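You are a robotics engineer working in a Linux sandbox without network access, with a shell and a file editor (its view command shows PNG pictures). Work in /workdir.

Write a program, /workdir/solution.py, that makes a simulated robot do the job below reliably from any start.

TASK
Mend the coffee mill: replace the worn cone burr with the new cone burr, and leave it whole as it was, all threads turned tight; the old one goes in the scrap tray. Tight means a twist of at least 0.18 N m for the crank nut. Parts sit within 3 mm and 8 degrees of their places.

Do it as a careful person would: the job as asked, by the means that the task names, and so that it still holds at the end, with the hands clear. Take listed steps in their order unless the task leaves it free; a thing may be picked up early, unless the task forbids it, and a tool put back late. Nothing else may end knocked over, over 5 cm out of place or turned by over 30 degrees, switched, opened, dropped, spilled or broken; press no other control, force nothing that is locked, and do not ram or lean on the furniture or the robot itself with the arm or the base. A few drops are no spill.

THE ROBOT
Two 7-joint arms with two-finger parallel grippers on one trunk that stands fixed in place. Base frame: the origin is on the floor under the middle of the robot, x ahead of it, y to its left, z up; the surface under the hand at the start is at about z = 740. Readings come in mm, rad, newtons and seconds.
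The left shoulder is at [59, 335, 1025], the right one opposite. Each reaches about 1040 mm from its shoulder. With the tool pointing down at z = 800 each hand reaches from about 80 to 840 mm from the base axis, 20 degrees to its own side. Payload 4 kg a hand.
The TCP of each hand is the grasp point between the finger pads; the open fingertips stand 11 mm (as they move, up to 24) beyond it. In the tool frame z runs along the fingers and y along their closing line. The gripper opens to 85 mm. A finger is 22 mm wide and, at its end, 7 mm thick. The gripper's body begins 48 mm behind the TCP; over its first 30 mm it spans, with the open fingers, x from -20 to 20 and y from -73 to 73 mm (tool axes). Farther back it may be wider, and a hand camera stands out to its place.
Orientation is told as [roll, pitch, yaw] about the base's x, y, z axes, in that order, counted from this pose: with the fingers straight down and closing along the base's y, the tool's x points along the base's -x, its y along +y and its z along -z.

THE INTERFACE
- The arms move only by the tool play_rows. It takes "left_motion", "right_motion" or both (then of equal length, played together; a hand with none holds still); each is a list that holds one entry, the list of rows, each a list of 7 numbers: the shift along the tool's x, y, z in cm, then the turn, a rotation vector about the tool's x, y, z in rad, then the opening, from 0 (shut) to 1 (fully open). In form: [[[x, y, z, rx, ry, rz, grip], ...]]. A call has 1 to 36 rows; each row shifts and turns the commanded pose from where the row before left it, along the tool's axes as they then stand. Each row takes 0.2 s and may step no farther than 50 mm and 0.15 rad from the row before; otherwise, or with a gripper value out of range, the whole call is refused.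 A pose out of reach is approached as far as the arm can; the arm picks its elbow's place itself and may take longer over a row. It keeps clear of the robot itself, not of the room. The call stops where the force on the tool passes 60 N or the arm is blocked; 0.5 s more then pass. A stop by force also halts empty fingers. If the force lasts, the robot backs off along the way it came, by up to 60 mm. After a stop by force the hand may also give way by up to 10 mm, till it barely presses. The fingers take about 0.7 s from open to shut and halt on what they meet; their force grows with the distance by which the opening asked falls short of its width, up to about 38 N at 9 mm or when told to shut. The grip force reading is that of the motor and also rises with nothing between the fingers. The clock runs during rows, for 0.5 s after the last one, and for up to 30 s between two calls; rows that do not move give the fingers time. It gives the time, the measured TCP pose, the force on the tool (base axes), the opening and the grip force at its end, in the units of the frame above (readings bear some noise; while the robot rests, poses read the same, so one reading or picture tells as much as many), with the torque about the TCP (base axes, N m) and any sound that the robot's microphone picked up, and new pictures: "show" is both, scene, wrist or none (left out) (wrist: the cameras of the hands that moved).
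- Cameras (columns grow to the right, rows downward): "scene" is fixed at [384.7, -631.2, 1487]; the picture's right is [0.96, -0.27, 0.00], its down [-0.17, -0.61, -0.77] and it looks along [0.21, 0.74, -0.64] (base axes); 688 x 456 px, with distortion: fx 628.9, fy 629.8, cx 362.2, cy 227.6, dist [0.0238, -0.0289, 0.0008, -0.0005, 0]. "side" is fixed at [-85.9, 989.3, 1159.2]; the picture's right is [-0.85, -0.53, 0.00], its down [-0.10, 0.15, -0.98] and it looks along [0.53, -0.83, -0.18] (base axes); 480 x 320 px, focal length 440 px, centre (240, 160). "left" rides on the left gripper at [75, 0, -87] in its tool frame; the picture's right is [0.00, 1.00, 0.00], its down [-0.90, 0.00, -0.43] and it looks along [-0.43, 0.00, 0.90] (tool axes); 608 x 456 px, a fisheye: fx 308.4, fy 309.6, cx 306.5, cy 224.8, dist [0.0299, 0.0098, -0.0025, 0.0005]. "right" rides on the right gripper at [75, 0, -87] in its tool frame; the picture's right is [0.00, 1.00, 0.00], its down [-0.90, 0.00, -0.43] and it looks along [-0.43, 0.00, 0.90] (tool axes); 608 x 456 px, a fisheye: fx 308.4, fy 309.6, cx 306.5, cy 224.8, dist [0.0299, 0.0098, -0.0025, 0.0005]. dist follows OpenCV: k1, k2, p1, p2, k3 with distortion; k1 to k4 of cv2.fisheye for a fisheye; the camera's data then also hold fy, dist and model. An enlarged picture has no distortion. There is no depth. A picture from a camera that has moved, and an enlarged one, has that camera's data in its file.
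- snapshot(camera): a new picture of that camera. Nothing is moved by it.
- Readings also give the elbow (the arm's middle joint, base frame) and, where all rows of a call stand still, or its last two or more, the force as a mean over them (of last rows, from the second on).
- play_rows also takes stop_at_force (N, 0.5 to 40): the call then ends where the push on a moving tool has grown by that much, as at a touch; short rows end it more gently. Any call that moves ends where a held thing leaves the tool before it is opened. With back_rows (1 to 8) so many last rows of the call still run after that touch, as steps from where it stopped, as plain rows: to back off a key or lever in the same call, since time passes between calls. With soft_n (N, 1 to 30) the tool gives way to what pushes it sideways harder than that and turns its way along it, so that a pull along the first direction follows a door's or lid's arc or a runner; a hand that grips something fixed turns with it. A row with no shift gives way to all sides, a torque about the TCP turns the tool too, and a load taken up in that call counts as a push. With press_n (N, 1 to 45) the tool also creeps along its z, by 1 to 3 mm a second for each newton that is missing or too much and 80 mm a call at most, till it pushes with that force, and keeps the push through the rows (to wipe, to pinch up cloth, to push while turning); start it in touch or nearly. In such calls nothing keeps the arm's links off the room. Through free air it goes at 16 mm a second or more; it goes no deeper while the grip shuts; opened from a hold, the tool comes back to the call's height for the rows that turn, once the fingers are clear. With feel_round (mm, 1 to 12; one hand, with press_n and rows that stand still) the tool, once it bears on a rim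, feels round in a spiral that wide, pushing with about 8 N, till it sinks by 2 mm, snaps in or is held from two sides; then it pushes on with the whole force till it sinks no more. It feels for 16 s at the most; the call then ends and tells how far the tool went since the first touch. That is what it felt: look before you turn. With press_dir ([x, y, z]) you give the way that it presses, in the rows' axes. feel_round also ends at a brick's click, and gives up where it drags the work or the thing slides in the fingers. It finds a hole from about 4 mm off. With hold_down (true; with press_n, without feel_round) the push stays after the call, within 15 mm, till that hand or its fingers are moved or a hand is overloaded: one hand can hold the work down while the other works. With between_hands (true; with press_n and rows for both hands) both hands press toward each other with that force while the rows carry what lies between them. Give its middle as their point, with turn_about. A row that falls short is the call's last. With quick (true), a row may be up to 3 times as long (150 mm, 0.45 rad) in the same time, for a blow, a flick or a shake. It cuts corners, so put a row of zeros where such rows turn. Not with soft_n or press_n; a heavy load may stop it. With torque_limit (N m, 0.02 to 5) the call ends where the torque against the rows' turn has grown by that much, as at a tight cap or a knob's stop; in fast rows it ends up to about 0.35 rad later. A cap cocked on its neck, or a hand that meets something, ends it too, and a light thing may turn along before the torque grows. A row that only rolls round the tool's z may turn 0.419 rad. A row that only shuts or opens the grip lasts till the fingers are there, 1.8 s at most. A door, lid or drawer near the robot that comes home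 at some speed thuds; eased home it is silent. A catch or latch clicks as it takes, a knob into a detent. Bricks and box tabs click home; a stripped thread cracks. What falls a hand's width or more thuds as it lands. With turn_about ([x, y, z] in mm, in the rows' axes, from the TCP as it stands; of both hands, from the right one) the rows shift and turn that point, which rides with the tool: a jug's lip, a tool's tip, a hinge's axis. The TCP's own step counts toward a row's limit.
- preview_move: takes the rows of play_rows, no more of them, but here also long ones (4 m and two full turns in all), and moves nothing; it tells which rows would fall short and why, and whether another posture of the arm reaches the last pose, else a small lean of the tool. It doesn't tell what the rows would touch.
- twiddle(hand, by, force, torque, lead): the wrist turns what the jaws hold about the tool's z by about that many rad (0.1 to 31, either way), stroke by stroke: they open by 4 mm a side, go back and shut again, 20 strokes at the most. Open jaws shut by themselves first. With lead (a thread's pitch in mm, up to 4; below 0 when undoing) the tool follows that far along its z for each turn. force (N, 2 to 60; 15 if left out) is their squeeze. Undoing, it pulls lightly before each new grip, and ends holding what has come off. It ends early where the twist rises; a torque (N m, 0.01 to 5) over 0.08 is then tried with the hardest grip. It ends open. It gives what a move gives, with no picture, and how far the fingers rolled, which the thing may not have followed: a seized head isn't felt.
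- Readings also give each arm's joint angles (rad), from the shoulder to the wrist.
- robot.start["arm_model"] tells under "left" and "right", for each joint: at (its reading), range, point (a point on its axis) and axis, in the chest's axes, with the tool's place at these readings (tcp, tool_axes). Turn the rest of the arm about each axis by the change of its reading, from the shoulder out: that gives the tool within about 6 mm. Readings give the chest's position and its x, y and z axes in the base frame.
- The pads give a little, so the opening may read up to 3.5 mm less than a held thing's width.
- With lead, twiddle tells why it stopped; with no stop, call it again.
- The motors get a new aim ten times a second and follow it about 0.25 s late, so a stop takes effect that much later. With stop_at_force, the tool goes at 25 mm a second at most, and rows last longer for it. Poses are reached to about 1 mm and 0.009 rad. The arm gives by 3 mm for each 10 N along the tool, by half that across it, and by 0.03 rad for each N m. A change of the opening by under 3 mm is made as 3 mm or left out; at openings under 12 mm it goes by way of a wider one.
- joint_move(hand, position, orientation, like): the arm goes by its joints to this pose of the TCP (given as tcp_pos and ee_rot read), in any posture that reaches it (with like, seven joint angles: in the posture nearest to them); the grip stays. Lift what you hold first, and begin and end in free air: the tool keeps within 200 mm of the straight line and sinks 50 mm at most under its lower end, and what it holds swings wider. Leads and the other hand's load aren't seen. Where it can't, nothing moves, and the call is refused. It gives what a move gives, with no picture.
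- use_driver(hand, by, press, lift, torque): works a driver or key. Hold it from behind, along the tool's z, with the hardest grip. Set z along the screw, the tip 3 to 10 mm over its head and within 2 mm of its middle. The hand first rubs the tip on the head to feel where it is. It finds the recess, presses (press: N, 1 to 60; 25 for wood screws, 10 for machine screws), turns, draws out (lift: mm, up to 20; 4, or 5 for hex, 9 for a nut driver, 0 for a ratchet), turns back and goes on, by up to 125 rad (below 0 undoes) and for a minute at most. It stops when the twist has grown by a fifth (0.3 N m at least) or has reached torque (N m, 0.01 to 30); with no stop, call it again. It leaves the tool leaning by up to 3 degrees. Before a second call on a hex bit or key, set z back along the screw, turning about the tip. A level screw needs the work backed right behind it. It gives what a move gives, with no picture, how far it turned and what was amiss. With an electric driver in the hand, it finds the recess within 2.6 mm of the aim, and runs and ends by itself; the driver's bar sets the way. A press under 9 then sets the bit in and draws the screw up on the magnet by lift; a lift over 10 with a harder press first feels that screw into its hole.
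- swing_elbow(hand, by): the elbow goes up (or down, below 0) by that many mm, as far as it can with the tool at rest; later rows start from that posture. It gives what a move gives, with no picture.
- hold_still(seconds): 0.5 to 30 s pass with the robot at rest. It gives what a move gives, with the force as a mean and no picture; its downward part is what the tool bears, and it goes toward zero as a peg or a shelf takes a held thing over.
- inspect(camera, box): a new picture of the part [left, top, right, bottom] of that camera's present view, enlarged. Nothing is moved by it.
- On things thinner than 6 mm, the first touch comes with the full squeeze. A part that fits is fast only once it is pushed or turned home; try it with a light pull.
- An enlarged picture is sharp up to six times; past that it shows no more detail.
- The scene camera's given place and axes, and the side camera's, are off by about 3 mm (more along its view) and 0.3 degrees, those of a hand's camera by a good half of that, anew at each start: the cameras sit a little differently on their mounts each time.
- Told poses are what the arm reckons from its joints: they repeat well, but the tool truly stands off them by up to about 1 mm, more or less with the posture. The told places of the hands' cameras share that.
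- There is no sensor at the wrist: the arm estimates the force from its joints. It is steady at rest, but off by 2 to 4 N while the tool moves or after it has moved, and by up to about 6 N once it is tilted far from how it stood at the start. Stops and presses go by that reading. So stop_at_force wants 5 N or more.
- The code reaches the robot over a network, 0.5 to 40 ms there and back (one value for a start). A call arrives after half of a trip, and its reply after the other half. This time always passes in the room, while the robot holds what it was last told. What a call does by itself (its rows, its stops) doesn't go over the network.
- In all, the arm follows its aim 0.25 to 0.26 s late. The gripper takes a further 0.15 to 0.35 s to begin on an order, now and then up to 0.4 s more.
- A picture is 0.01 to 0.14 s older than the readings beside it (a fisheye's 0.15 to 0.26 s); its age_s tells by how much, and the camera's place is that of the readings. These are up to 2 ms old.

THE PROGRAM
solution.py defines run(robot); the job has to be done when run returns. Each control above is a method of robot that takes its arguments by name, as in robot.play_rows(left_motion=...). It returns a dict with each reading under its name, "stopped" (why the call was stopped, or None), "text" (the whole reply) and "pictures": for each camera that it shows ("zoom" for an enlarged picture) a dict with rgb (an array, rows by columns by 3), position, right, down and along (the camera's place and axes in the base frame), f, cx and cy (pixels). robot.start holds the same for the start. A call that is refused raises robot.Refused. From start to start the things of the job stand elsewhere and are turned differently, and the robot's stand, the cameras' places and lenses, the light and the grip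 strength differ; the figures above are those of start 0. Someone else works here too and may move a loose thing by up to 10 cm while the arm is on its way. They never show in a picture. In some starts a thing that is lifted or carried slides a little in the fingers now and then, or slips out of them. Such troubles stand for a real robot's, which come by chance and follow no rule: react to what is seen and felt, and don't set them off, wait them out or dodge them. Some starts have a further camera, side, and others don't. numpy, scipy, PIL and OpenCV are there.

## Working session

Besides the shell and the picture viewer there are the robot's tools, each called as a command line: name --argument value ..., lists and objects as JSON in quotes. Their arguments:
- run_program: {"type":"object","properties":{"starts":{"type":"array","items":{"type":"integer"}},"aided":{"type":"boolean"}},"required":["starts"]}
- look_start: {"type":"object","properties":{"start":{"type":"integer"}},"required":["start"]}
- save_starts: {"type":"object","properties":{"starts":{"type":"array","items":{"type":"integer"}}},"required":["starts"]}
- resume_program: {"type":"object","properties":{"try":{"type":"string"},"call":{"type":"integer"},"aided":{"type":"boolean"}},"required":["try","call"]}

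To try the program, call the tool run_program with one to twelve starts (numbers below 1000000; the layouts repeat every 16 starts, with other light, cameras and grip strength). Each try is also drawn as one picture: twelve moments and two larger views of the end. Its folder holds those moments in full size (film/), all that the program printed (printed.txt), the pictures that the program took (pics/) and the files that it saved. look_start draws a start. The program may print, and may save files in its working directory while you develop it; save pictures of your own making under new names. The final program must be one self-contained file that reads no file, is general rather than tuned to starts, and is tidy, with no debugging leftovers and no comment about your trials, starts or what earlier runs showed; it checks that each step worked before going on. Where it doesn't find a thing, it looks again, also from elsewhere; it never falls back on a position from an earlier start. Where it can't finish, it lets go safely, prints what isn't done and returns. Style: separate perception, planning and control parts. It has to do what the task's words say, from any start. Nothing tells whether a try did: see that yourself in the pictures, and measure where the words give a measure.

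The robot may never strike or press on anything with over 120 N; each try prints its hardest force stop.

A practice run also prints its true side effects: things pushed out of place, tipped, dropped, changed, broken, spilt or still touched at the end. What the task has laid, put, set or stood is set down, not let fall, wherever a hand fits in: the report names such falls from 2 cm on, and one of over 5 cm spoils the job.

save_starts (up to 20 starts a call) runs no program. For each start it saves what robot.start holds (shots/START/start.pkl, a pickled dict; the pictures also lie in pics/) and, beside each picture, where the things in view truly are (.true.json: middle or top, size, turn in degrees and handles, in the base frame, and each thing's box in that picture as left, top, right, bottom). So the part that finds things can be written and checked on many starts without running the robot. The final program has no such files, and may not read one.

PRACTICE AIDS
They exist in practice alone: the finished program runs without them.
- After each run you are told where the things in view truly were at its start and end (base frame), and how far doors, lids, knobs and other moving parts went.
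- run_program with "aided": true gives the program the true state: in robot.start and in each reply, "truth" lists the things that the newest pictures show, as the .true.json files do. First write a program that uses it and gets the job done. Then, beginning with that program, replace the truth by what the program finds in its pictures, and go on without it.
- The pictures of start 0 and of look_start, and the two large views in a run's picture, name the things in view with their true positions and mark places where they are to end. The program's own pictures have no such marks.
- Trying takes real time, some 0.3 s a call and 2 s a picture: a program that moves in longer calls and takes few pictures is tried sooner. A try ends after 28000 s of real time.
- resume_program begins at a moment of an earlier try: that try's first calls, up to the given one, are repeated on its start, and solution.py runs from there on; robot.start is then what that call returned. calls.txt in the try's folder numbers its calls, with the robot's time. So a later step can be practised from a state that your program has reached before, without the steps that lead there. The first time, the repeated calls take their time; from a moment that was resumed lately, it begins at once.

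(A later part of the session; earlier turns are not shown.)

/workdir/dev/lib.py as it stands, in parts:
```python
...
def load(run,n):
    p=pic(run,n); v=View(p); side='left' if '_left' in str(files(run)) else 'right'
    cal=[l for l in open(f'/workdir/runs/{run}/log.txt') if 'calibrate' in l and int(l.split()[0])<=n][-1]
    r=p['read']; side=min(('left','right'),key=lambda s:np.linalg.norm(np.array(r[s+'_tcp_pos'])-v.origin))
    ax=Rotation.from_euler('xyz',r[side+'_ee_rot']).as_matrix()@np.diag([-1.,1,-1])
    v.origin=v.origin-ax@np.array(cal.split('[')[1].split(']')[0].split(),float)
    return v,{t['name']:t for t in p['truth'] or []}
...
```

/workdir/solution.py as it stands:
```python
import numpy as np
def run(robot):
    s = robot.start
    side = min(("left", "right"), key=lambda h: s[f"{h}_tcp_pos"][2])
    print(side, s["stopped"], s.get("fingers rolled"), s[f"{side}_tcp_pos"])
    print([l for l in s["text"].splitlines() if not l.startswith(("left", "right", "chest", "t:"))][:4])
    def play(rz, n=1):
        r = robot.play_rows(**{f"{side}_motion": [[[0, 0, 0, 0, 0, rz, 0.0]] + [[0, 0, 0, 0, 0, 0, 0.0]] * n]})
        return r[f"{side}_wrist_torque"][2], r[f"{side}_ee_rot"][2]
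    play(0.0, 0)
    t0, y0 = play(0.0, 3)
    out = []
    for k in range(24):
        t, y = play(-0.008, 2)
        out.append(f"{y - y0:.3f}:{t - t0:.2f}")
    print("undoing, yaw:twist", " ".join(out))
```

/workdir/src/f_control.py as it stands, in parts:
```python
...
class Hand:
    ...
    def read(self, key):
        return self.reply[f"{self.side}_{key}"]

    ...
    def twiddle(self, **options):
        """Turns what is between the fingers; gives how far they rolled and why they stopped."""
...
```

```bash
cd /workdir && cp old/final_058.py solution.py && ls dev old; ls runs | sed 's/_start.*//' | sort | uniq -c | tr '\n' ' '; echo; cat dev/spy.py; ls runs/057_start15; grep -h twiddle runs/057_start15/log.txt | tail -6 | cut -c1-260
```

```text
dev:
__pycache__
build.sh
collect.py
e1.py
e10.py
e11.py
e12.py
e13.py
e14.pkl
e14.py
e15.py
e2.py
e3.py
e4.py
e5.py
e6.py
e7.py
e8.py
e9.py
ed.py
ev.py
final.sh
geo.py
joints.py
lay.py
lg.sh
lib.py
lib0.py
lib1.py
m1.png
m2.png
m3.png
mkresume.py
mont.py
overview.py
p10.py
p11.py
p12.py
p7.py
p8.py
p9.py
polish1.py
polish2.py
polish3.py
polish4.py
polish5.py
polish6.py
pv.py
q.py
q2.py
q3.py
reach.py
scene0.png
scene1.png
scene2.png
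scene3.png
show.py
spy.py
t1.py
t10.py
t11.py
t12.py
t13.py
t14.py
t2.py
t3.py
t4.py
t5.py
t6.py
t7.py
t8.py
t9.py
tr.py
vis1.py
x1.py
x10.py
x11.py
x12.py
x2.py
x3.py
x4.py
x5.py
x6.py
x7.py
x8.py
x9.py
xlib.py

old:
final_043.py
final_058.py
solution_026.py
src_026
src_031
src_037
src_041
src_042
src_043
src_048
src_048b
src_050
src_056
src_058
src_v1
      2 026       1 027       1 028       1 029       1 030       2 031       6 032       6 033       1 034       1 035       4 036       8 037       8 038       6 039       8 040      12 041       8 042       8 043       4 044       1 045       4 046       6 047       8 048       2 049       1 050       8 051       8 052       1 053       1 054       1 055       1 056       4 057      10 058       1 059       1 060       1 061 

import pickle as _pk, sys as _sys
_LOG=open('log.txt','w'); _ST={'n':0,'t':0,'T':{},'last':{}}
_NAMES={'crank':'mill crank','hopper':'mill hopper','new cone burr':'cone burr'}
def extra(r):
    return ' / '.join(l for l in r['text'].split('\n') if not l.startswith(('left_','right_','chest','t:')) and 'joints allow' not in l)[:330]
def _f(a):
    if isinstance(a,(np.ndarray,list)): return '['+' '.join(f'{x:.2f}' for x in a)+']'
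    return f'{a:.2f}' if isinstance(a,(float,np.floating)) else str(a)
def _tr(n):
    t=_ST['T'].get(_NAMES.get(n,n))
    return '' if not t or 'centre' not in t else f" <T {t['centre'][0]:.0f} {t['centre'][1]:.0f} z{t['foot_top_z'][0]:.0f} y{t['yaw']:.0f} t{t.get('tilt')}>"
def note(*a):
    n='coffee mill' if a[0] in('shaft','mill','rim') else (a[1] if len(a)>1 and isinstance(a[1],str) else None)
    print(_ST['n'],f"{_ST['t']:.0f}s",*map(_f,a),_tr(n) if n else '',file=_LOG,flush=True)
class _Spy:
    def __init__(s,r): s._r=r; s.start=r.start; s.Refused=r.Refused; _ST['T']={t['name']:t for t in r.start.get('truth') or []}
    def __getattr__(s,name):
        f=getattr(s._r,name)
        def g(**k):
            _ST['n']+=1
            key=next((q for q in k if q.endswith('_motion')),None)
            if name=='play_rows' and _ST.get('drop') is not None and k[key][0][0][6]==0:
                rows=[list(q) for q in k[key][0]]; path=np.cumsum([np.linalg.norm(q[:3])*10 for q in rows])
                if path[-1]>_ST['drop']:
                    i=max(int(np.searchsorted(path,_ST['drop']))-1,0); _ST['drop']=None; rows=rows[:i+4]
                    for q in rows[i:]: q[6]=min(1.0,_ST['last'][key[:-6]+'opening']/85+0.2)
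                    f(**dict(k,**{key:[rows]})); r=f(**{key:[[[0.0]*7]]}); r['stopped']='the held thing left the tool'; note('INJECTED DROP',r[key[:-6]+'tcp_pos'])
                else: _ST['drop']-=path[-1]; r=f(**k)
            else: r=f(**k)
            _ST['t']=r.get('t',_ST['t'])
            if r.get('pictures'):
                _ST['T']={t['name']:t for t in r.get('truth') or []}
                for c,p in r['pictures'].items(): _pk.dump(dict({k:v for k,v in p.items() if k!='rgb'},truth=r.get('truth'),read=_ST['last']),open(f"cam{_ST['n']:03d}.pkl",'wb'))
            elif 'left_tcp_pos' in r:
                _ST['last']={k:v for k,v in r.items() if k not in('pictures','text','truth')}
                e=extra(r)
                if name=='play_rows' and e and any(w in e.lower() for w in('sound','heard','thud','left the','slip','slid')): note('text',e)
            return r
        return g
_run=run
def run(robot):
    try: _run(_Spy(robot))
    finally: note('end')
calls.txt
cam004.pkl
cam006.pkl
cam012.pkl
cam015.pkl
cam017.pkl
cam019.pkl
cam021.pkl
cam023.pkl
cam025.pkl
cam027.pkl
cam028.pkl
cam030.pkl
cam033.pkl
cam036.pkl
cam073.pkl
cam079.pkl
cam081.pkl
cam082.pkl
cam083.pkl
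cam084.pkl
cam085.pkl
cam087.pkl
cam088.pkl
cam089.pkl
cam090.pkl
cam091.pkl
cam094.pkl
cam095.pkl
cam097.pkl
cam111.pkl
cam112.pkl
cam113.pkl
cam114.pkl
cam115.pkl
cam117.pkl
cam118.pkl
cam119.pkl
cam120.pkl
cam121.pkl
cam124.pkl
cam125.pkl
cam127.pkl
cam129.pkl
cam132.pkl
cam134.pkl
cam140.pkl
cam141.pkl
cam148.pkl
cam149.pkl
cam152.pkl
cam155.pkl
cam157.pkl
cam162.pkl
cam163.pkl
cam169.pkl
cam170.pkl
cam173.pkl
cam176.pkl
cam178.pkl
cam183.pkl
cam189.pkl
cam192.pkl
cam194.pkl
cam197.pkl
cam199.pkl
cam204.pkl
cam210.pkl
cam213.pkl
cam215.pkl
cam218.pkl
cam224.pkl
cam226.pkl
cam227.pkl
cam228.pkl
cam229.pkl
cam230.pkl
cam232.pkl
cam233.pkl
cam234.pkl
cam235.pkl
cam236.pkl
cam239.pkl
cam240.pkl
cam242.pkl
cam244.pkl
cam247.pkl
cam253.pkl
cam254.pkl
cam262.pkl
cam265.pkl
cam271.pkl
cam272.pkl
cam284.pkl
cam287.pkl
cam288.pkl
cam294.pkl
cam295.pkl
cam296.pkl
cam303.pkl
cam305.pkl
cam314.pkl
cam316.pkl
cam317.pkl
cam318.pkl
cam319.pkl
cam320.pkl
cam321.pkl
cam323.pkl
cam324.pkl
cam325.pkl
cam328.pkl
cam329.pkl
cam330.pkl
cam332.pkl
cam347.pkl
cam348.pkl
cam353.pkl
cam356.pkl
cam357.pkl
cam363.pkl
cam364.pkl
cam365.pkl
cam369.pkl
cam370.pkl
cam377.pkl
cam380.pkl
cam386.pkl
cam387.pkl
cam409.pkl
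cam421.pkl
cam423.pkl
cam426.pkl
cam438.pkl
cam440.pkl
cam443.pkl
film
film.png
log.txt
pics
printed.txt
solution.py
397 1078s twiddle [664.10 -96.60 923.10] 38.40 fingers rolled: 6.283 / strokes: 4 
399 1112s twiddle [664.40 -97.10 921.10] 38.40 fingers rolled: 6.283 / strokes: 4 
401 1153s twiddle [664.40 -97.30 919.50] 38.40 fingers rolled: 6.109 / strokes: 5 / stopped: the twist at the wrist rose to the torque asked for 
403 1166s twiddle [664.30 -97.30 920.30] 38.40 fingers rolled: 0.035 / strokes: 2 / stopped: the twist at the wrist rose to the torque asked for 
430 1217s twiddle [664.90 -96.80 920.50] 38.40 fingers rolled: 0.192 / strokes: 2 / stopped: the twist at the wrist rose to the torque asked for 
432 1231s twiddle [664.60 -96.70 920.80] 39.20 fingers rolled: 0.017 / strokes: 2 / stopped: the twist at the wrist rose to the torque asked for 
```

```bash
cd /workdir && grep -l -i 'torque' dev/*.py runs/*/printed.txt 2>/dev/null | head -40; ls *.md *.txt 2>/dev/null
```

```text
dev/e10.py
dev/e7.py
dev/e8.py
dev/e9.py
dev/lib0.py
dev/polish4.py
dev/x12.py
dev/x7.py
dev/x8.py
runs/059_start68/printed.txt
runs/060_start73/printed.txt
runs/061_start67/printed.txt
```

```bash
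cd /workdir && for f in e7 e8 e9 e10 x7 x8; do echo "=== $f"; head -c 1500 dev/$f.py; done; python3 - <<'E'
import glob,pickle,re,numpy as np
for d in sorted(glob.glob('runs/04[1-9]_*')+glob.glob('runs/05[0-7]_*')):
    fs=sorted(glob.glob(d+'/cam*.pkl'),key=lambda f:int(re.findall(r'cam(\d+)',f)[0]))
    if not fs or 'mended' not in open(d+'/printed.txt').read(): continue
    def get(seq):
        for f in seq:
            T={t['name']:t for t in pickle.load(open(f,'rb'))['truth'] or []}
            if 'crank nut' in T and 'coffee mill' in T: return T['crank nut']['yaw']-T['coffee mill']['yaw'],int(re.findall(r'cam(\d+)',f)[0]),T['crank nut']
    try:
        e=get(fs[::-1]); tw=[l for l in open(d+'/log.txt') if ' twiddle ' in l]
        print(d[5:],round((e[0]+180)%360-180),e[1]>int(tw[-1].split()[0]),[re.findall(r'rolled: ([-\d.]+)',l)[0] for l in tw[-5:]])
    except Exception as x: print(d,'?')
print(e[2])
E
```

```text
=== e7
NUT=[(12.8,15)]
def run(robot):
    a=Arm(robot,'left'); m=np.array([678,29.]); yaw=a.near(np.pi-0.45); S=np.array([675.95,29.84,904])
    def at(xy,z,w,yaw,tilt=LEAN): return tcp_for([xy[0],xy[1],z],yaw,tilt,w)
    a.go(a.p-UP*22,step=2,stop_at_force=7); show(a.snap('x'),'cone burr'); a.grip(32); a.go(a.p+UP*120,yaw,LEAN)
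    for name,rings,xy,hg,w,seat,y,size in [('ring burr',RING,[512,-100],16,56,806,yaw,40),('mill hopper',HOPPER,[402,-170],42,20,826,yaw,55),('mill crank',CRANK,[400,-20],2,22,884,a.near(np.radians(108)),25)]:
        n=name[5:]
        a.go(at(xy,960,w,y),y); a.go(at(xy,770+hg,w,y),w=w+16,rest=3)
        c=measure(a,rings,[*xy,740],n+'0',size)
        a.go(at(c,740+hg,w,y),step=8,stop_at_force=8); a.grip(0)
        a.go(at(c,930+hg,w,y)); a.go(at(S,912+hg,w,y),rest=3)
        C=measure(a,rings,[*S[:2],912],n+'1',size,free_z=True); off=C-np.array(a.rd('tcp_pos')); show(a.snap('x'),name)
        a.go(S-off+UP*3,step=3,quiet=True)
        a.go([*(S-off)[:2],seat-4-off[2]],step=4,stop_at_force=7); print('foot',np.round(np.array(a.rd('tcp_pos'))+off-[*S[:2],seat],2)); show(a.snap('x'),name)
        a.grip(w+16); a.go(at(S,930,w,y),rest=3); show(a.snap('x'),name,'coffee mill')
        measure(a,rings,[*S[:2],seat],n+'2',size,free_z=True)
        a.go(at(S,960,w,y))
    xy=[400,100]
    a.go(at(xy,960,26,yaw),yaw); a.go(at(xy,780,26,yaw),w=42,rest=3)
    c=measure(a,NUT,[*xy,740],'nut0',25)
    a.go([400,100,820],yaw,0,rest=3); a.look([400,100,750],'nut1',25)
   === e8
NUT=[(12.8,15)]
def run(robot):
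    a=Arm(robot,'left'); m=np.array([678,29.]); yaw=a.near(np.pi-0.45); S=np.array([675.95,29.84,904])
    def at(xy,z,w,yaw,tilt=LEAN): return tcp_for([xy[0],xy[1],z],yaw,tilt,w)
    for name,rings,xy,hg,w,seat,y,size in [('mill crank',CRANK,[400,-20],2,22,884,a.near(np.radians(108)),25)]:
        n=name[5:]; a.grip(0)
        a.go(at(xy,930+hg,w,y),y,LEAN); a.go(at(S,912+hg,w,y),rest=3)
        C=measure(a,rings,[*S[:2],912],n+'1',size,free_z=True); off=C-np.array(a.rd('tcp_pos')); show(a.snap('x'),name)
        a.settle(S-off+UP*3); a.look(S,'crank_h',20)
        a.go([*(S-off)[:2],seat-4-off[2]],step=4,stop_at_force=7); print('foot',np.round(np.array(a.rd('tcp_pos'))+off-[*S[:2],seat],2)); show(a.snap('x'),name)
        a.grip(w+16); a.go(at(S,930,w,y),rest=3); show(a.snap('x'),name,'coffee mill')
        measure(a,rings,[*S[:2],seat],n+'2',size,free_z=True)
        a.go(at(S,960,w,y))
    xy=[400,100]
    a.go([400,100,950],yaw,0,w=42)
    a.go([400,100,820],rest=3); a.look([400,100,750],'nut1',25)
    a.go([400,100,765.5],step=8,stop_at_force=8); a.grip(0); a.look([400,100,750],'nut2',25)
    a.go([400,100,950]); a.go([678,29,940],rest=3); a.look([678,29,920],'nut3',25); show(a.snap('x'),'crank nut')
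    a.settle(np.array([678,29,933.]))
    a.go([678,29,915],step=2,stop_at_force=6); show(a.snap('x'),'crank nut'); a.look([678,29,905],'nut4',40,'scene')
    for k in range(3):
        a.last=robot.twiddle(hand='left',by=31 if k else 3.1,for=== e9
def run(robot):
    a=Arm(robot,'left')
    for k in range(3):
        a.last=robot.twiddle(hand='left',by=[2,10,3][k],force=15,lead=1.25,torque=0.25); a.sync(); a.log('tw'); print(extra(a.last),a.rd('wrist_torque'))
        show(a.snap('x'),'crank nut','mill crank','coffee mill','mill hopper')
    a.grip(0); print(a.rd('wrist_torque'))
    for k in range(8):
        a.go(a.p,a.yaw-0.02,rest=2,quiet=True); print(a.rd('ee_rot'),a.rd('wrist_torque'),a.last.get('left_mean torque'));show(a.snap('x'),'crank nut','mill crank','coffee mill')
=== e10
def run(robot):
    a=Arm(robot,'left'); p=a.p.copy(); y=a.yaw; R=a.R
    for k in range(22):
        a.play([[0,0,0,0,0,0.04,0]]+[[0,0,0,0,0,0,0]]*2); T=truth(a.snap('x'))
        print(a.rd('ee_rot')[2],a.rd('wrist_torque')[2],[T[n]['yaw'] for n in('crank nut','mill crank','mill hopper','coffee mill')],T['crank nut']['centre'],extra(a.last))
=== x7

_tw=Hand.twiddle
def _twiddle(self,**o):
    r=_tw(self,**o)
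    if o['by']>0: self.robot.snapshot(camera='scene'); note('CR','crank',o['torque'],r[0]); note('NU','crank nut')
    return r
Hand.twiddle=_twiddle
=== x8

def _test(robot):
    job=Job(robot)
    job.use_hand(job.hands[0])
    view=job.find_mill()
    def rep(tag):
        robot.snapshot(camera='scene'); note(tag,'crank'); note(tag,'crank nut'); note(tag,'coffee mill'); note(tag,'hopper')
    seat=Pose(job.mill.foot+UP*CRANK.seat,0)
    pose=measure_turn(view,CRANK,seat); job.turns[CRANK]=pose.yaw-job.mill.yaw
    rep('BEFORE')
    hand=job.hand
    hold=job.mill_hold(hand,CRANK)
    job.hover(job.mill.foot,195,pose.yaw-hold.twist,opening=hold.width+16)
    job.close_on(Hold.planned(CRANK,pose,pose.yaw-hold.twist),pose)
    rep('GRIPPED')
    r=robot.hold_still(seconds=0.6); note('F0',r[hand.side+'_wrist_force'])
    for k in range(1,5):
        tcp,att=job.hold.tool(Pose(pose.foot,pose.yaw+np.radians(k)))
        ok=hand.travel(tcp,att,np.array([0.5,1.0]),stop_at_force=8)
        note('F',float(k),ok,hand.tcp-tcp,hand.read('wrist_force'),hand.read('wrist_torque'),extra(hand.reply))
        rep('STEP')
    job.release(); hand.feel(at_height(hand.aim,job.level+215))
    view=job.find_mill(); measure_turn(view,CRANK,pose); rep('AFTER')
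def run(robot):
    try: _test(_Spy(robot))
    finally: note('end')
041_start39 -17 True ['6.283', '6.283', '6.283', '0.192', '0.367']
041_start40 -37 True ['6.283', '6.283', '6.283', '0.192', '0.017']
041_start41 -25 True ['6.283', '6.283', '6.283', '0.035', '0.017']
041_start42 -29 True ['6.283', '6.283', '6.283', '0.559', '0.035']
041_start43 -27 True ['6.283', '6.283', '6.283', '0.035', '0.035']
041_start44 -26 True ['6.283', '6.283', '6.283', '0.035', '0.367']
041_start45 -26 True ['6.283', '6.283', '6.283', '0.209', '0.401']
041_start46 -19 True ['6.283', '6.283', '6.283', '0.209', '0.035']
041_start47 -15 True ['6.283', '6.283', '6.283', '0.035', '0.035']
041_start48 -21 True ['6.283', '6.283', '6.283', '0.035', '0.297']
041_start49 -15 True ['6.283', '6.283', '6.283', '0.017', '0.297']
041_start50 -29 True ['6.283', '6.283', '6.283', '0.192', '0.384']
042_start34 -32 True ['6.283', '6.283', '6.283', '0.192', '0.017']
042_start51 -66 True ['6.283', '6.283', '6.283', '0.192', '0.017']
042_start52 153 True ['6.283', '6.283', '6.283', '0.035', '0.297']
042_start54 -18 True ['6.283', '6.283', '6.283', '0.471', '0.017']
043_start55 42 True ['6.283', '6.283', '6.283', '0.192', '0.367']
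043_start56 -33 True ['6.283', '6.283', '6.283', '0.192', '0.384']
043_start57 -26 True ['6.283', '6.283', '6.283', '0.035', '0.017']
043_start58 -19 True ['6.283', '6.283', '6.283', '0.192', '0.017']
043_start59 -43 True ['6.283', '6.283', '6.283', '0.209', '0.035']
043_start60 -25 True ['6.283', '6.283', '6.283', '0.192', '0.384']
043_start61 -24 True ['6.283', '6.283', '6.283', '0.192', '0.262']
043_start62 128 True ['6.283', '6.283', '6.283', '0.192', '0.035']
044_start55 -24 True ['6.283', '6.283', '0.192', '0.541', '0.017']
044_start56 -31 True ['6.283', '6.283', '6.283', '0.192', '0.384']
044_start57 -21 True ['6.283', '6.283', '6.283', '0.559', '0.035']
044_start58 143 True ['6.283', '6.283', '6.283', '0.192', '0.314']
046_start55 -17 True ['6.283', '5.934', '0.0', '0.192', '0.367']
046_start56 -32 True ['6.283', '6.109', '0.017', '0.192', '0.384']
046_start59 -37 True ['0.314', '5.288', '0.017', '0.192', '0.401']
046_start61 -31 True ['2.793', '0.017', '0.192', '1.257', '0.017']
048_start22 -26 True ['6.283', '5.934', '0.035', '0.541', '0.035']
048_start26 143 True ['6.283', '6.126', '0.035', '0.035', '0.297']
048_start38 -24 True ['6.283', '5.952', '0.0', '0.471', '0.035']
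048_start46 146 True ['6.283', '5.952', '0.0', '0.035', '0.035']
048_start55 -13 True ['6.283', '5.952', '0.0', '0.035', '0.297']
048_start59 -85 True ['6.283', '5.934', '0.0', '0.035', '0.017']
048_start63 -17 True ['6.283', '6.126', '0.017', '0.192', '0.297']
049_start26 146 True ['6.283', '6.109', '0.035', '0.297', '0.209']
049_start64 -21 True ['6.283', '5.952', '0.0', '0.192', '0.017']
050_start64 -24 True ['6.283', '5.952', '0.0', '0.192', '0.384']
051_start3 -16 True ['6.283', '5.952', '0.0', '0.209', '0.279']
051_start4 146 True ['6.283', '6.109', '0.0', '0.192', '0.384']
051_start5 -15 True ['6.283', '5.952', '0.0', '0.192', '0.367']
051_start6 -46 True ['6.283', '0.035', '0.035', '0.192', '0.0']
051_start8 -10 True ['6.283', '0.035', '0.035', '0.209', '0.017']
052_start1 -16 True ['6.283', '0.017', '0.017', '0.192', '0.0']
052_start10 10 True ['6.283', '0.035', '0.035', '0.192', '0.035']
052_start12 152 True ['6.283', '0.035', '0.035', '0.192', '0.384']
052_start13 -20 True ['6.283', '5.952', '0.017', '0.035', '0.297']
052_start2 -29 True ['6.283', '6.109', '0.017', '0.035', '0.017']
052_start7 -19 True ['6.283', '5.952', '0.0', '0.192', '0.384']
057_start15 -78 True ['6.283', '6.109', '0.035', '0.192', '0.017']
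057_start16 -13 True ['6.283', '5.952', '0.0', '0.035', '0.035']
057_start20 -41 True ['6.283', '0.035', '0.017', '0.209', '0.017']
{'name': 'crank nut', 'centre': [658.0, -39.0, 903.0], 'size': [26.0, 26.0, 19.0], 'yaw': -143.0, 'tilt': 0, 'foot_top_z': [894.0, 913.0]}
```

```bash
cd /workdir && cat > dev/x12.py <<'E'
import numpy as np
SIGN = 1
def run(robot):
    s = robot.start
    side = min(("left", "right"), key=lambda h: s[f"{h}_tcp_pos"][2])
    def play(rz, n=1, g=0.0):
        r = robot.play_rows(**{f"{side}_motion": [[[0, 0, 0, 0, 0, rz, g]] + [[0, 0, 0, 0, 0, 0, g]] * n]})
        return r[f"{side}_wrist_torque"][2], r[f"{side}_ee_rot"][2]
    def mean(n=14, g=0.0):
        v = np.array([play(0.0, 0, g) for _ in range(n)])
        return v[:, 0].mean(), v[:, 0].std(), v[:, 1].mean()
    def truth():
        T = {t["name"]: t["yaw"] for t in robot.snapshot(camera=side).get("truth") or []}
        return T.get("crank nut"), T.get("mill crank"), T.get("coffee mill")
    g = s[f"{side}_opening"] / 85
    t0, sd, y0 = mean(25, g); print("open", round(t0, 3), round(sd, 3), truth())
    play(0.0, 0)
    t, sd, y = mean(); print("shut", round(t - t0, 3), round(sd, 3), truth())
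    for k in range(12):
        play(SIGN * 0.015, 2)
        t, sd, y = mean(); print(f"{y - y0:.3f} twist {t - t0:.3f} sd {sd:.3f}", truth() if k % 2 else "")
E
cp dev/x12.py solution.py
```

```text
(no output)
```

resume_program --try "runs/058_start68" --call 346 --aided true

```text
start 68: the program ran to its end; ended at 1238 s after 228 calls; force stops 0; side effects: cm nut is still touched; picture: runs/062_start68/film.png
truly, at the start (base frame, mm): coffee mill middle [658.0, -39.0, 822.0], turned -102.0 degrees; cone burr middle [467.0, -61.0, 760.0], turned -69.0 degrees; ring burr middle [658.0, -39.0, 820.0], turned -102.0 degrees; mill hopper middle [658.0, -39.0, 855.0], turned -102.0 degrees; mill crank middle [650.0, -80.0, 903.0], turned -102.0 degrees; crank nut middle [658.0, -39.0, 903.0], turned -102.0 degrees; worn cone burr middle [658.0, -39.0, 826.0], turned -102.0 degrees; scrap tray top [497.0, 48.0, 744.0], turned 1.0 degrees; scrap tray middle [497.0, 48.0, 750.0], turned 1.0 degrees; valve needle middle [611.0, 281.0, 798.0], turned -90.0 degrees; upper post middle [611.0, 328.0, 811.0], turned -90.0 degrees; dome nut middle [341.0, 334.0, 749.0], turned -90.0 degrees; tower shelf middle [421.0, 374.0, 760.0], turned -90.0 degrees; upper post middle [611.0, 374.0, 811.0], turned -90.0 degrees; tower shelf middle [511.0, 374.0, 760.0], turned -90.0 degrees; piston seal middle [531.0, -256.0, 744.0], turned -90.0 degrees
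truly, at the end (base frame, mm): coffee mill middle [658.0, -39.0, 822.0], turned -102.0 degrees; cone burr middle [659.0, -39.0, 826.0], turned -60.0 degrees; ring burr middle [658.0, -39.0, 820.0], turned -3.0 degrees; mill hopper middle [658.0, -39.0, 855.0], turned -102.0 degrees; mill crank middle [648.0, -79.0, 903.0], turned -105.0 degrees; crank nut middle [658.0, -39.0, 903.0], turned 43.0 degrees; worn cone burr middle [500.0, 48.0, 764.0], turned -87.0 degrees; scrap tray top [497.0, 48.0, 744.0], turned 1.0 degrees; piston middle [716.0, -171.0, 804.0], turned -90.0 degrees; spacer ring middle [621.0, -171.0, 744.0], turned -90.0 degrees; mill leaflet middle [883.0, -18.0, 873.0], turned -86.0 degrees; scrap tray middle [497.0, 48.0, 750.0], turned 1.0 degrees; piston seal middle [531.0, -171.0, 744.0], turned -90.0 degrees; cylinder liner middle [716.0, -261.0, 772.0], turned -90.0 degrees; piston collar middle [621.0, -256.0, 748.0], turned -90.0 degrees; piston seal middle [531.0, -256.0, 744.0], turned -90.0 degrees
open -0.122 0.008 (49.0, -103.0, -102.0)
shut -0.022 0.037 (49.0, -103.0, -102.0)
-0.011 twist 0.040 sd 0.051 
-0.027 twist -0.021 sd 0.041 (49.0, -103.0, -102.0)
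-0.044 twist -0.006 sd 0.024 
-0.060 twist 0.060 sd 0.025 (48.0, -103.0, -102.0)
-0.073 twist 0.083 sd 0.028 
5.747 twist 0.114 sd 0.019 (47.0, -104.0, -102.0)
6.182 twist 0.105 sd 0.027 
6.168 twist 0.126 sd 0.036 (46.0, -104.0, -102.0)
6.154 twist 0.093 sd 0.038 
6.138 twist 0.141 sd 0.033 (44.0, -105.0, -102.0)
6.125 twist 0.193 sd 0.033 
6.109 twist 0.219 sd 0.039 (43.0, -105.0, -102.0)
```

resume_program --try "runs/058_start73" --call 355 --aided true

```text
start 73: the program ran to its end; ended at 1319 s after 228 calls; force stops 0; side effects: cm nut is still touched; picture: runs/063_start73/film.png
truly, at the start (base frame, mm): coffee mill middle [686.0, 19.0, 822.0], turned -91.0 degrees; cone burr middle [481.0, 177.0, 760.0], turned 88.0 degrees; ring burr middle [686.0, 19.0, 820.0], turned -91.0 degrees; mill hopper middle [686.0, 19.0, 855.0], turned -91.0 degrees; mill crank middle [685.0, -23.0, 903.0], turned -91.0 degrees; crank nut middle [686.0, 19.0, 903.0], turned -91.0 degrees; worn cone burr middle [686.0, 19.0, 826.0], turned -91.0 degrees; scrap tray top [554.0, 90.0, 744.0], turned 95.0 degrees; piston seal middle [531.0, -206.0, 744.0], turned -90.0 degrees; piston seal middle [531.0, -121.0, 744.0], turned -90.0 degrees; valve needle middle [611.0, 331.0, 798.0], turned -90.0 degrees; dome nut middle [341.0, 384.0, 749.0], turned -90.0 degrees; upper post middle [611.0, 378.0, 811.0], turned -90.0 degrees; tower shelf middle [421.0, 424.0, 760.0], turned -90.0 degrees; piston collar middle [621.0, -206.0, 748.0], turned -90.0 degrees; spacer ring middle [621.0, -121.0, 744.0], turned -90.0 degrees
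truly, at the end (base frame, mm): coffee mill middle [685.0, 19.0, 822.0], turned -91.0 degrees; cone burr middle [685.0, 19.0, 826.0], turned 40.0 degrees; ring burr middle [686.0, 18.0, 820.0], turned -92.0 degrees; mill hopper middle [685.0, 19.0, 855.0], turned -91.0 degrees; mill crank middle [683.0, -23.0, 903.0], turned -94.0 degrees; crank nut middle [685.0, 19.0, 903.0], turned 34.0 degrees; worn cone burr middle [553.0, 89.0, 764.0], turned -93.0 degrees; scrap tray top [554.0, 90.0, 744.0], turned 95.0 degrees; piston middle [716.0, -121.0, 804.0], turned -90.0 degrees; mill leaflet middle [892.0, 34.0, 873.0], turned -90.0 degrees; scrap tray middle [554.0, 90.0, 750.0], turned 95.0 degrees; spacer ring middle [621.0, -121.0, 744.0], turned -90.0 degrees; piston seal middle [531.0, -121.0, 744.0], turned -90.0 degrees; cylinder liner middle [716.0, -211.0, 772.0], turned -90.0 degrees; piston collar middle [621.0, -206.0, 748.0], turned -90.0 degrees; piston seal middle [531.0, -206.0, 744.0], turned -90.0 degrees
open -0.01 0.003 (41.0, -92.0, -91.0)
shut -0.008 0.033 (41.0, -92.0, -91.0)
-0.010 twist 0.045 sd 0.039 
-0.027 twist 0.089 sd 0.038 (41.0, -92.0, -91.0)
-0.043 twist 0.118 sd 0.039 
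-0.057 twist 0.150 sd 0.044 (40.0, -92.0, -91.0)
-0.073 twist 0.176 sd 0.029 
-0.087 twist 0.194 sd 0.030 (38.0, -93.0, -91.0)
-0.101 twist 0.227 sd 0.037 
-0.114 twist 0.215 sd 0.029 (37.0, -93.0, -91.0)
-0.127 twist 0.213 sd 0.028 
-0.141 twist 0.220 sd 0.036 (36.0, -94.0, -91.0)
-0.157 twist 0.257 sd 0.026 
-0.171 twist 0.278 sd 0.032 (34.0, -94.0, -91.0)
```

```bash
cd /workdir && cat > dev/x12.py <<'E'
import numpy as np
def run(robot):
    s = robot.start
    side = min(("left", "right"), key=lambda h: s[f"{h}_tcp_pos"][2])
    def extra(r):
        return " / ".join(l for l in r["text"].split("\n") if not l.startswith(("left_", "right_", "chest", "t:")) and "joints allow" not in l)[:200]
    def play(rz, n=1, g=0.0):
        r = robot.play_rows(**{f"{side}_motion": [[[0, 0, 0, 0, 0, rz, g]] + [[0, 0, 0, 0, 0, 0, g]] * n]})
        if extra(r): print("   ", extra(r))
        return r[f"{side}_wrist_torque"][2], r[f"{side}_ee_rot"][2]
    def mean(n=5, g=0.0):
        v = np.array([play(0.0, 0, g) for _ in range(n)])
        return v[:, 0].mean()
    def truth():
        T = {t["name"]: t for t in robot.snapshot(camera=side).get("truth") or []}
        return [T[n]["yaw"] for n in ("crank nut", "mill crank", "coffee mill")], T["crank nut"]["foot_top_z"][0]
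    g = s[f"{side}_opening"] / 85
    t0 = mean(3, g); print("open", round(t0, 3), truth())
    for roll in (0.1, 0.2, 0.3):
        play(0.0, 0)
        for k in range(4): play(roll / 4, 1)
        print("rolled", roll, "twist", round(mean() - t0, 3), truth())
        play(0.0, 0, g); play(-roll / 2, 1, g); play(-roll / 2, 2, g)
        print("  let go", round(mean(2, g) - t0, 3), truth())
    for torque in (0.3, 0.4, 0.5, 0.7):
        for _ in range(2):
            r = robot.twiddle(hand=side, by=2 * np.pi, force=15, lead=1.25, torque=torque)
            print("twiddle", torque, extra(r), truth())
E
cp dev/x12.py solution.py
```

```text
(no output)
```

resume_program --try "runs/058_start73" --call 355 --aided true

```text
start 73: the program ran to its end; ended at 1428 s after 71 calls; force stops 0; side effects: none; picture: runs/064_start73/film.png
truly, at the start (base frame, mm): coffee mill middle [686.0, 19.0, 822.0], turned -91.0 degrees; cone burr middle [481.0, 177.0, 760.0], turned 88.0 degrees; ring burr middle [686.0, 19.0, 820.0], turned -91.0 degrees; mill hopper middle [686.0, 19.0, 855.0], turned -91.0 degrees; mill crank middle [685.0, -23.0, 903.0], turned -91.0 degrees; crank nut middle [686.0, 19.0, 903.0], turned -91.0 degrees; worn cone burr middle [686.0, 19.0, 826.0], turned -91.0 degrees; scrap tray top [554.0, 90.0, 744.0], turned 95.0 degrees; piston seal middle [531.0, -206.0, 744.0], turned -90.0 degrees; piston seal middle [531.0, -121.0, 744.0], turned -90.0 degrees; valve needle middle [611.0, 331.0, 798.0], turned -90.0 degrees; dome nut middle [341.0, 384.0, 749.0], turned -90.0 degrees; upper post middle [611.0, 378.0, 811.0], turned -90.0 degrees; tower shelf middle [421.0, 424.0, 760.0], turned -90.0 degrees; piston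 collar middle [621.0, -206.0, 748.0], turned -90.0 degrees; spacer ring middle [621.0, -121.0, 744.0], turned -90.0 degrees
truly, at the end (base frame, mm): coffee mill middle [685.0, 19.0, 822.0], turned -91.0 degrees; cone burr middle [685.0, 19.0, 826.0], turned 40.0 degrees; ring burr middle [686.0, 18.0, 820.0], turned -92.0 degrees; mill hopper middle [685.0, 19.0, 855.0], turned -92.0 degrees; mill crank middle [681.0, -22.0, 903.0], turned -97.0 degrees; crank nut middle [685.0, 19.0, 903.0], turned 25.0 degrees; worn cone burr middle [553.0, 89.0, 764.0], turned -93.0 degrees; scrap tray top [554.0, 90.0, 744.0], turned 95.0 degrees; piston middle [716.0, -121.0, 804.0], turned -90.0 degrees; mill leaflet middle [892.0, 34.0, 873.0], turned -90.0 degrees; scrap tray middle [554.0, 90.0, 750.0], turned 95.0 degrees; spacer ring middle [621.0, -121.0, 744.0], turned -90.0 degrees; piston seal middle [531.0, -121.0, 744.0], turned -90.0 degrees; cylinder liner middle [716.0, -211.0, 772.0], turned -90.0 degrees; piston collar middle [621.0, -206.0, 748.0], turned -90.0 degrees; piston seal middle [531.0, -206.0, 744.0], turned -90.0 degrees
open -0.01 ([41.0, -92.0, -91.0], 894.0)
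rolled 0.1 twist 0.09 ([39.0, -92.0, -91.0], 894.0)
  let go 0.005 ([39.0, -92.0, -91.0], 894.0)
rolled 0.2 twist 0.252 ([36.0, -93.0, -91.0], 894.0)
  let go -0.055 ([36.0, -93.0, -91.0], 894.0)
rolled 0.3 twist 0.322 ([35.0, -93.0, -91.0], 894.0)
  let go 0.13 ([35.0, -93.0, -91.0], 894.0)
twiddle 0.3 fingers rolled: 0.017 / strokes: 2 / stopped: the twist at the wrist rose to the torque asked for ([35.0, -93.0, -91.0], 894.0)
twiddle 0.3 fingers rolled: 0.017 / strokes: 2 / stopped: the twist at the wrist rose to the torque asked for ([35.0, -93.0, -91.0], 894.0)
twiddle 0.4 fingers rolled: 0.017 / strokes: 2 / stopped: the twist at the wrist rose to the torque asked for ([35.0, -93.0, -91.0], 894.0)
twiddle 0.4 fingers rolled: 2.443 / strokes: 5 / stopped: the twist at the wrist rose to the torque asked for ([33.0, -94.0, -91.0], 894.0)
twiddle 0.5 fingers rolled: 6.283 / strokes: 7 ([30.0, -95.0, -91.0], 894.0)
twiddle 0.5 fingers rolled: 6.283 / strokes: 4 ([28.0, -96.0, -91.0], 894.0)
twiddle 0.7 fingers rolled: 6.283 / strokes: 4 ([26.0, -96.0, -91.0], 894.0)
twiddle 0.7 fingers rolled: 6.283 / strokes: 4 ([25.0, -97.0, -91.0], 894.0)
```

resume_program --try "runs/058_start68" --call 346 --aided true

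```text
start 68: the program ran to its end; ended at 1353 s after 71 calls; force stops 0; side effects: none; picture: runs/065_start68/film.png
truly, at the start (base frame, mm): coffee mill middle [658.0, -39.0, 822.0], turned -102.0 degrees; cone burr middle [467.0, -61.0, 760.0], turned -69.0 degrees; ring burr middle [658.0, -39.0, 820.0], turned -102.0 degrees; mill hopper middle [658.0, -39.0, 855.0], turned -102.0 degrees; mill crank middle [650.0, -80.0, 903.0], turned -102.0 degrees; crank nut middle [658.0, -39.0, 903.0], turned -102.0 degrees; worn cone burr middle [658.0, -39.0, 826.0], turned -102.0 degrees; scrap tray top [497.0, 48.0, 744.0], turned 1.0 degrees; scrap tray middle [497.0, 48.0, 750.0], turned 1.0 degrees; valve needle middle [611.0, 281.0, 798.0], turned -90.0 degrees; upper post middle [611.0, 328.0, 811.0], turned -90.0 degrees; dome nut middle [341.0, 334.0, 749.0], turned -90.0 degrees; tower shelf middle [421.0, 374.0, 760.0], turned -90.0 degrees; upper post middle [611.0, 374.0, 811.0], turned -90.0 degrees; tower shelf middle [511.0, 374.0, 760.0], turned -90.0 degrees; piston seal middle [531.0, -256.0, 744.0], turned -90.0 degrees
truly, at the end (base frame, mm): coffee mill middle [658.0, -39.0, 822.0], turned -102.0 degrees; cone burr middle [659.0, -39.0, 826.0], turned -60.0 degrees; ring burr middle [658.0, -39.0, 820.0], turned -3.0 degrees; mill hopper middle [658.0, -39.0, 855.0], turned -103.0 degrees; mill crank middle [646.0, -79.0, 903.0], turned -108.0 degrees; crank nut middle [658.0, -39.0, 903.0], turned 35.0 degrees; worn cone burr middle [500.0, 48.0, 764.0], turned -87.0 degrees; scrap tray top [497.0, 48.0, 744.0], turned 1.0 degrees; piston middle [716.0, -171.0, 804.0], turned -90.0 degrees; spacer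 ring middle [621.0, -171.0, 744.0], turned -90.0 degrees; mill leaflet middle [883.0, -18.0, 873.0], turned -86.0 degrees; piston seal middle [531.0, -171.0, 744.0], turned -90.0 degrees; scrap tray middle [497.0, 48.0, 750.0], turned 1.0 degrees; cylinder liner middle [716.0, -261.0, 772.0], turned -90.0 degrees; piston collar middle [621.0, -256.0, 748.0], turned -90.0 degrees; piston seal middle [531.0, -256.0, 744.0], turned -90.0 degrees
open -0.117 ([49.0, -103.0, -102.0], 894.0)
rolled 0.1 twist 0.245 ([48.0, -103.0, -102.0], 894.0)
  let go -0.068 ([48.0, -103.0, -102.0], 894.0)
rolled 0.2 twist 0.395 ([46.0, -104.0, -102.0], 894.0)
  let go -0.103 ([46.0, -104.0, -102.0], 894.0)
rolled 0.3 twist 0.207 ([45.0, -104.0, -102.0], 894.0)
  let go 0.032 ([45.0, -104.0, -102.0], 894.0)
twiddle 0.3 fingers rolled: 0.035 / strokes: 2 / stopped: the twist at the wrist rose to the torque asked for ([45.0, -104.0, -102.0], 894.0)
twiddle 0.3 fingers rolled: 0.0 / strokes: 2 / stopped: the twist at the wrist rose to the torque asked for ([45.0, -104.0, -102.0], 894.0)
twiddle 0.4 fingers rolled: 6.283 / strokes: 7 ([41.0, -106.0, -102.0], 894.0)
twiddle 0.4 fingers rolled: 0.297 / strokes: 2 / stopped: the twist at the wrist rose to the torque asked for ([41.0, -106.0, -102.0], 894.0)
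twiddle 0.5 fingers rolled: 1.745 / strokes: 4 / stopped: the twist at the wrist rose to the torque asked for ([40.0, -106.0, -102.0], 894.0)
twiddle 0.5 fingers rolled: 6.283 / strokes: 4 ([38.0, -107.0, -102.0], 894.0)
twiddle 0.7 fingers rolled: 6.283 / strokes: 4 ([37.0, -107.0, -102.0], 894.0)
twiddle 0.7 fingers rolled: 6.283 / strokes: 6 ([35.0, -108.0, -102.0], 894.0)
```

```bash
cd /workdir && cat > dev/x12.py <<'E'
import numpy as np
np.set_printoptions(precision=2, suppress=True, linewidth=200)
def run(robot):
    s = robot.start
    side = min(("left", "right"), key=lambda h: s[f"{h}_tcp_pos"][2])
    def play(rz, n=0, g=0.0):
        return robot.play_rows(**{f"{side}_motion": [[[0, 0, 0, 0, 0, rz, g]] + [[0, 0, 0, 0, 0, 0, g]] * n]})
    def truth():
        T = {t["name"]: t for t in robot.snapshot(camera=side).get("truth") or []}
        return [T[n]["yaw"] for n in ("crank nut", "mill crank", "coffee mill")], T["crank nut"]["foot_top_z"][0]
    g = s[f"{side}_opening"] / 85
    print([k for k in play(0.0, 3, g) if k.startswith(side) or "mean" in k], truth())
    for grip in (g, g, 0.0, g, 0.0):
        r = play(0.0, 0, grip)
        v = np.array([play(0.05, 0, grip)[f"{side}_wrist_torque"][2] for _ in range(16)])
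        print("shut" if not grip else "open", r[f"{side}_gripper_force"], v, round(v[4:].mean(), 3), round(v[4:].std(), 3), truth() if not grip else "")
        play(0.0, 0, g); play(-0.4, 0, g); play(-0.4, 2, g)
E
cp dev/x12.py solution.py
python3 - <<'E'
import glob,re,numpy as np
out={}
for d in sorted(glob.glob('/workdir/runs/0[3-5]*_start*')):
    try: L=[l.split() for l in open(d+'/log.txt') if ' grip crank nut' in l]
    except: continue
    if L: out[int(d.split('start')[1])]=float(L[0][6])
print(sorted(out.items(),key=lambda kv:kv[1]))
E
```

```text
[(29, 30.2), (62, 30.6), (48, 30.9), (6, 31.0), (34, 31.5), (30, 31.6), (21, 31.7), (7, 31.8), (56, 32.1), (13, 32.5), (44, 33.3), (55, 33.5), (35, 33.7), (45, 33.9), (17, 34.0), (27, 34.0), (64, 34.3), (50, 34.5), (41, 34.7), (1, 35.0), (46, 35.6), (61, 35.6), (3, 35.7), (4, 35.9), (42, 36.3), (32, 36.4), (12, 36.5), (57, 36.7), (9, 36.8), (47, 36.8), (60, 36.8), (49, 36.9), (22, 37.1), (52, 37.1), (39, 37.7), (0, 37.9), (15, 38.3), (59, 38.6), (28, 38.7), (51, 39.2), (26, 39.4), (11, 39.8), (24, 39.8), (31, 39.8), (58, 39.8), (8, 40.8), (16, 40.9), (53, 40.9), (37, 41.6), (43, 41.7), (25, 42.0), (33, 42.2), (38, 42.4), (20, 42.5), (23, 42.6), (36, 42.7), (10, 42.8), (63, 43.0), (54, 43.2), (14, 43.5), (5, 43.6), (18, 43.7), (40, 43.9), (2, 44.4), (19, 44.6)]
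```

resume_program --try "runs/058_start73" --call 355 --aided true

```text
start 73: the program ran to its end; ended at 1233 s after 104 calls; force stops 0; side effects: none; picture: runs/066_start73/film.png
truly, at the start (base frame, mm): coffee mill middle [686.0, 19.0, 822.0], turned -91.0 degrees; cone burr middle [481.0, 177.0, 760.0], turned 88.0 degrees; ring burr middle [686.0, 19.0, 820.0], turned -91.0 degrees; mill hopper middle [686.0, 19.0, 855.0], turned -91.0 degrees; mill crank middle [685.0, -23.0, 903.0], turned -91.0 degrees; crank nut middle [686.0, 19.0, 903.0], turned -91.0 degrees; worn cone burr middle [686.0, 19.0, 826.0], turned -91.0 degrees; scrap tray top [554.0, 90.0, 744.0], turned 95.0 degrees; piston seal middle [531.0, -206.0, 744.0], turned -90.0 degrees; piston seal middle [531.0, -121.0, 744.0], turned -90.0 degrees; valve needle middle [611.0, 331.0, 798.0], turned -90.0 degrees; dome nut middle [341.0, 384.0, 749.0], turned -90.0 degrees; upper post middle [611.0, 378.0, 811.0], turned -90.0 degrees; tower shelf middle [421.0, 424.0, 760.0], turned -90.0 degrees; piston collar middle [621.0, -206.0, 748.0], turned -90.0 degrees; spacer ring middle [621.0, -121.0, 744.0], turned -90.0 degrees
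truly, at the end (base frame, mm): coffee mill middle [685.0, 19.0, 822.0], turned -91.0 degrees; cone burr middle [685.0, 19.0, 826.0], turned 40.0 degrees; ring burr middle [686.0, 18.0, 820.0], turned -92.0 degrees; mill hopper middle [685.0, 19.0, 855.0], turned -91.0 degrees; mill crank middle [683.0, -23.0, 903.0], turned -94.0 degrees; crank nut middle [685.0, 19.0, 903.0], turned 33.0 degrees; worn cone burr middle [553.0, 89.0, 764.0], turned -93.0 degrees; scrap tray top [554.0, 90.0, 744.0], turned 95.0 degrees; piston middle [716.0, -121.0, 804.0], turned -90.0 degrees; mill leaflet middle [892.0, 34.0, 873.0], turned -90.0 degrees; scrap tray middle [554.0, 90.0, 750.0], turned 95.0 degrees; spacer ring middle [621.0, -121.0, 744.0], turned -90.0 degrees; piston seal middle [531.0, -121.0, 744.0], turned -90.0 degrees; cylinder liner middle [716.0, -211.0, 772.0], turned -90.0 degrees; piston collar middle [621.0, -206.0, 748.0], turned -90.0 degrees; piston seal middle [531.0, -206.0, 744.0], turned -90.0 degrees
['left_tcp_pos', 'left_ee_rot', 'left_wrist_force', 'left_mean force', 'left_wrist_torque', 'left_opening', 'left_gripper_force', 'left_joint angles', 'left_elbow', 'right_mean force', "left joints allow a turn about the tool's z of"] ([41.0, -92.0, -91.0], 894.0)
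open 0.1 [ 0.06  0.1   0.03 -0.06  0.02  0.06  0.06  0.12  0.11  0.08  0.11  0.03  0.06 -0.02  0.07  0.11] 0.068 0.041 
open 0.0 [ 0.05  0.07  0.    0.13  0.09  0.18  0.11 -0.01  0.02  0.13  0.11  0.07  0.14  0.1   0.09  0.13] 0.097 0.05 
shut 37.7 [0.26 0.36 0.27 0.35 0.19 0.25 0.26 0.34 0.15 0.06 0.05 0.11 0.36 0.58 0.48 0.3 ] 0.261 0.156 ([35.0, -93.0, -91.0], 894.0)
open 0.0 [ 0.04  0.09  0.04 -0.1   0.02  0.    0.01  0.08 -0.09 -0.03  0.09  0.19  0.14 -0.03  0.07 -0.01] 0.037 0.076 
shut 37.3 [0.1  0.17 0.32 0.4  0.25 0.43 0.4  0.3  0.16 0.29 0.31 0.09 0.29 0.38 0.37 0.37] 0.303 0.096 ([33.0, -94.0, -91.0], 894.0)
```

resume_program --try "runs/058_start68" --call 346 --aided true

```text
start 68: the program ran to its end; ended at 1154 s after 104 calls; force stops 0; side effects: none; picture: runs/067_start68/film.png
truly, at the start (base frame, mm): coffee mill middle [658.0, -39.0, 822.0], turned -102.0 degrees; cone burr middle [467.0, -61.0, 760.0], turned -69.0 degrees; ring burr middle [658.0, -39.0, 820.0], turned -102.0 degrees; mill hopper middle [658.0, -39.0, 855.0], turned -102.0 degrees; mill crank middle [650.0, -80.0, 903.0], turned -102.0 degrees; crank nut middle [658.0, -39.0, 903.0], turned -102.0 degrees; worn cone burr middle [658.0, -39.0, 826.0], turned -102.0 degrees; scrap tray top [497.0, 48.0, 744.0], turned 1.0 degrees; scrap tray middle [497.0, 48.0, 750.0], turned 1.0 degrees; valve needle middle [611.0, 281.0, 798.0], turned -90.0 degrees; upper post middle [611.0, 328.0, 811.0], turned -90.0 degrees; dome nut middle [341.0, 334.0, 749.0], turned -90.0 degrees; tower shelf middle [421.0, 374.0, 760.0], turned -90.0 degrees; upper post middle [611.0, 374.0, 811.0], turned -90.0 degrees; tower shelf middle [511.0, 374.0,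 760.0], turned -90.0 degrees; piston seal middle [531.0, -256.0, 744.0], turned -90.0 degrees
truly, at the end (base frame, mm): coffee mill middle [658.0, -39.0, 822.0], turned -102.0 degrees; cone burr middle [659.0, -39.0, 826.0], turned -60.0 degrees; ring burr middle [658.0, -39.0, 820.0], turned -3.0 degrees; mill hopper middle [658.0, -39.0, 855.0], turned -102.0 degrees; mill crank middle [648.0, -80.0, 903.0], turned -105.0 degrees; crank nut middle [658.0, -39.0, 903.0], turned 44.0 degrees; worn cone burr middle [500.0, 48.0, 764.0], turned -87.0 degrees; scrap tray top [497.0, 48.0, 744.0], turned 1.0 degrees; piston middle [716.0, -171.0, 804.0], turned -90.0 degrees; spacer ring middle [621.0, -171.0, 744.0], turned -90.0 degrees; mill leaflet middle [883.0, -18.0, 873.0], turned -86.0 degrees; scrap tray middle [497.0, 48.0, 750.0], turned 1.0 degrees; piston seal middle [531.0, -171.0, 744.0], turned -90.0 degrees; cylinder liner middle [716.0, -261.0, 772.0], turned -90.0 degrees; piston collar middle [621.0, -256.0, 748.0], turned -90.0 degrees; piston seal middle [531.0, -256.0, 744.0], turned -90.0 degrees
['left_mean force', 'right_tcp_pos', 'right_ee_rot', 'right_wrist_force', 'right_mean force', 'right_wrist_torque', 'right_opening', 'right_gripper_force', 'right_joint angles', 'right_elbow', "right joints allow a turn about the tool's z of"] ([49.0, -103.0, -102.0], 894.0)
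open 0.3 [-0.16 -0.15  0.05 -0.06 -0.04 -0.18  0.05 -0.15 -0.03 -0.04 -0.01  0.   -0.12 -0.18 -0.1  -0.16] -0.08 0.075 
open 0.0 [-0.16 -0.23 -0.36  0.01  0.03 -0.03 -0.11 -0.08  0.    0.02 -0.04 -0.24 -0.15  0.07 -0.01 -0.14] -0.057 0.086 
shut 33.1 [ 0.27  0.31  0.15  0.19  0.17  0.19  0.13  0.12 -0.13 -0.09  0.12  0.22  0.24  0.08  0.17  0.15] 0.114 0.109 ([47.0, -104.0, -102.0], 894.0)
open 0.1 [-0.07 -0.18 -0.06  0.02 -0.03 -0.22  0.   -0.07 -0.07  0.05 -0.02 -0.24  0.1  -0.12 -0.18 -0.24] -0.087 0.109 
shut 32.9 [-0.07  0.23  0.39  0.17  0.25  0.14 -0.06 -0.01  0.25  0.1   0.04  0.03  0.15  0.2   0.18  0.21] 0.123 0.099 ([44.0, -105.0, -102.0], 894.0)
```

```bash
cd /workdir && cat > dev/x12.py <<'E'
import numpy as np
def run(robot):
    s = robot.start
    side = min(("left", "right"), key=lambda h: s[f"{h}_tcp_pos"][2])
    def extra(r):
        return " / ".join(l for l in r["text"].split("\n") if not l.startswith(("left_", "right_", "chest", "t:")) and "joints allow" not in l)[:200]
    def truth():
        T = {t["name"]: t for t in robot.snapshot(camera=side).get("truth") or []}
        return [T[n]["yaw"] for n in ("crank nut", "mill crank")]
    robot.play_rows(**{f"{side}_motion": [[[0, 0, 0, 0, 0, 0, 0.45]]]})
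    first = last = truth(); print(first)
    for force in (3, 5, 7, 9, 11, 13, 15, 17, 19, 21, 24, 27, 30, 35, 40):
        r = robot.twiddle(hand=side, by=-0.6, force=force)
        now = truth(); print(force, extra(r), now)
        if abs((now[0] - last[0] + 180) % 360 - 180) > 22: break
        last = now
E
cp dev/x12.py solution.py; grep -n -m1 -B3 twiddle runs/058_start73/calls.txt;  grep -n -m1 -B3 twiddle runs/058_start68/calls.txt
```

```text
31-31 47.9 s play_rows
32-32 49.2 s play_rows
33-33 50.9 s play_rows
34:34 92.4 s twiddle
36-36 65.4 s play_rows
37-37 67.5 s play_rows
38-38 69.2 s play_rows
39:39 110.4 s twiddle
```

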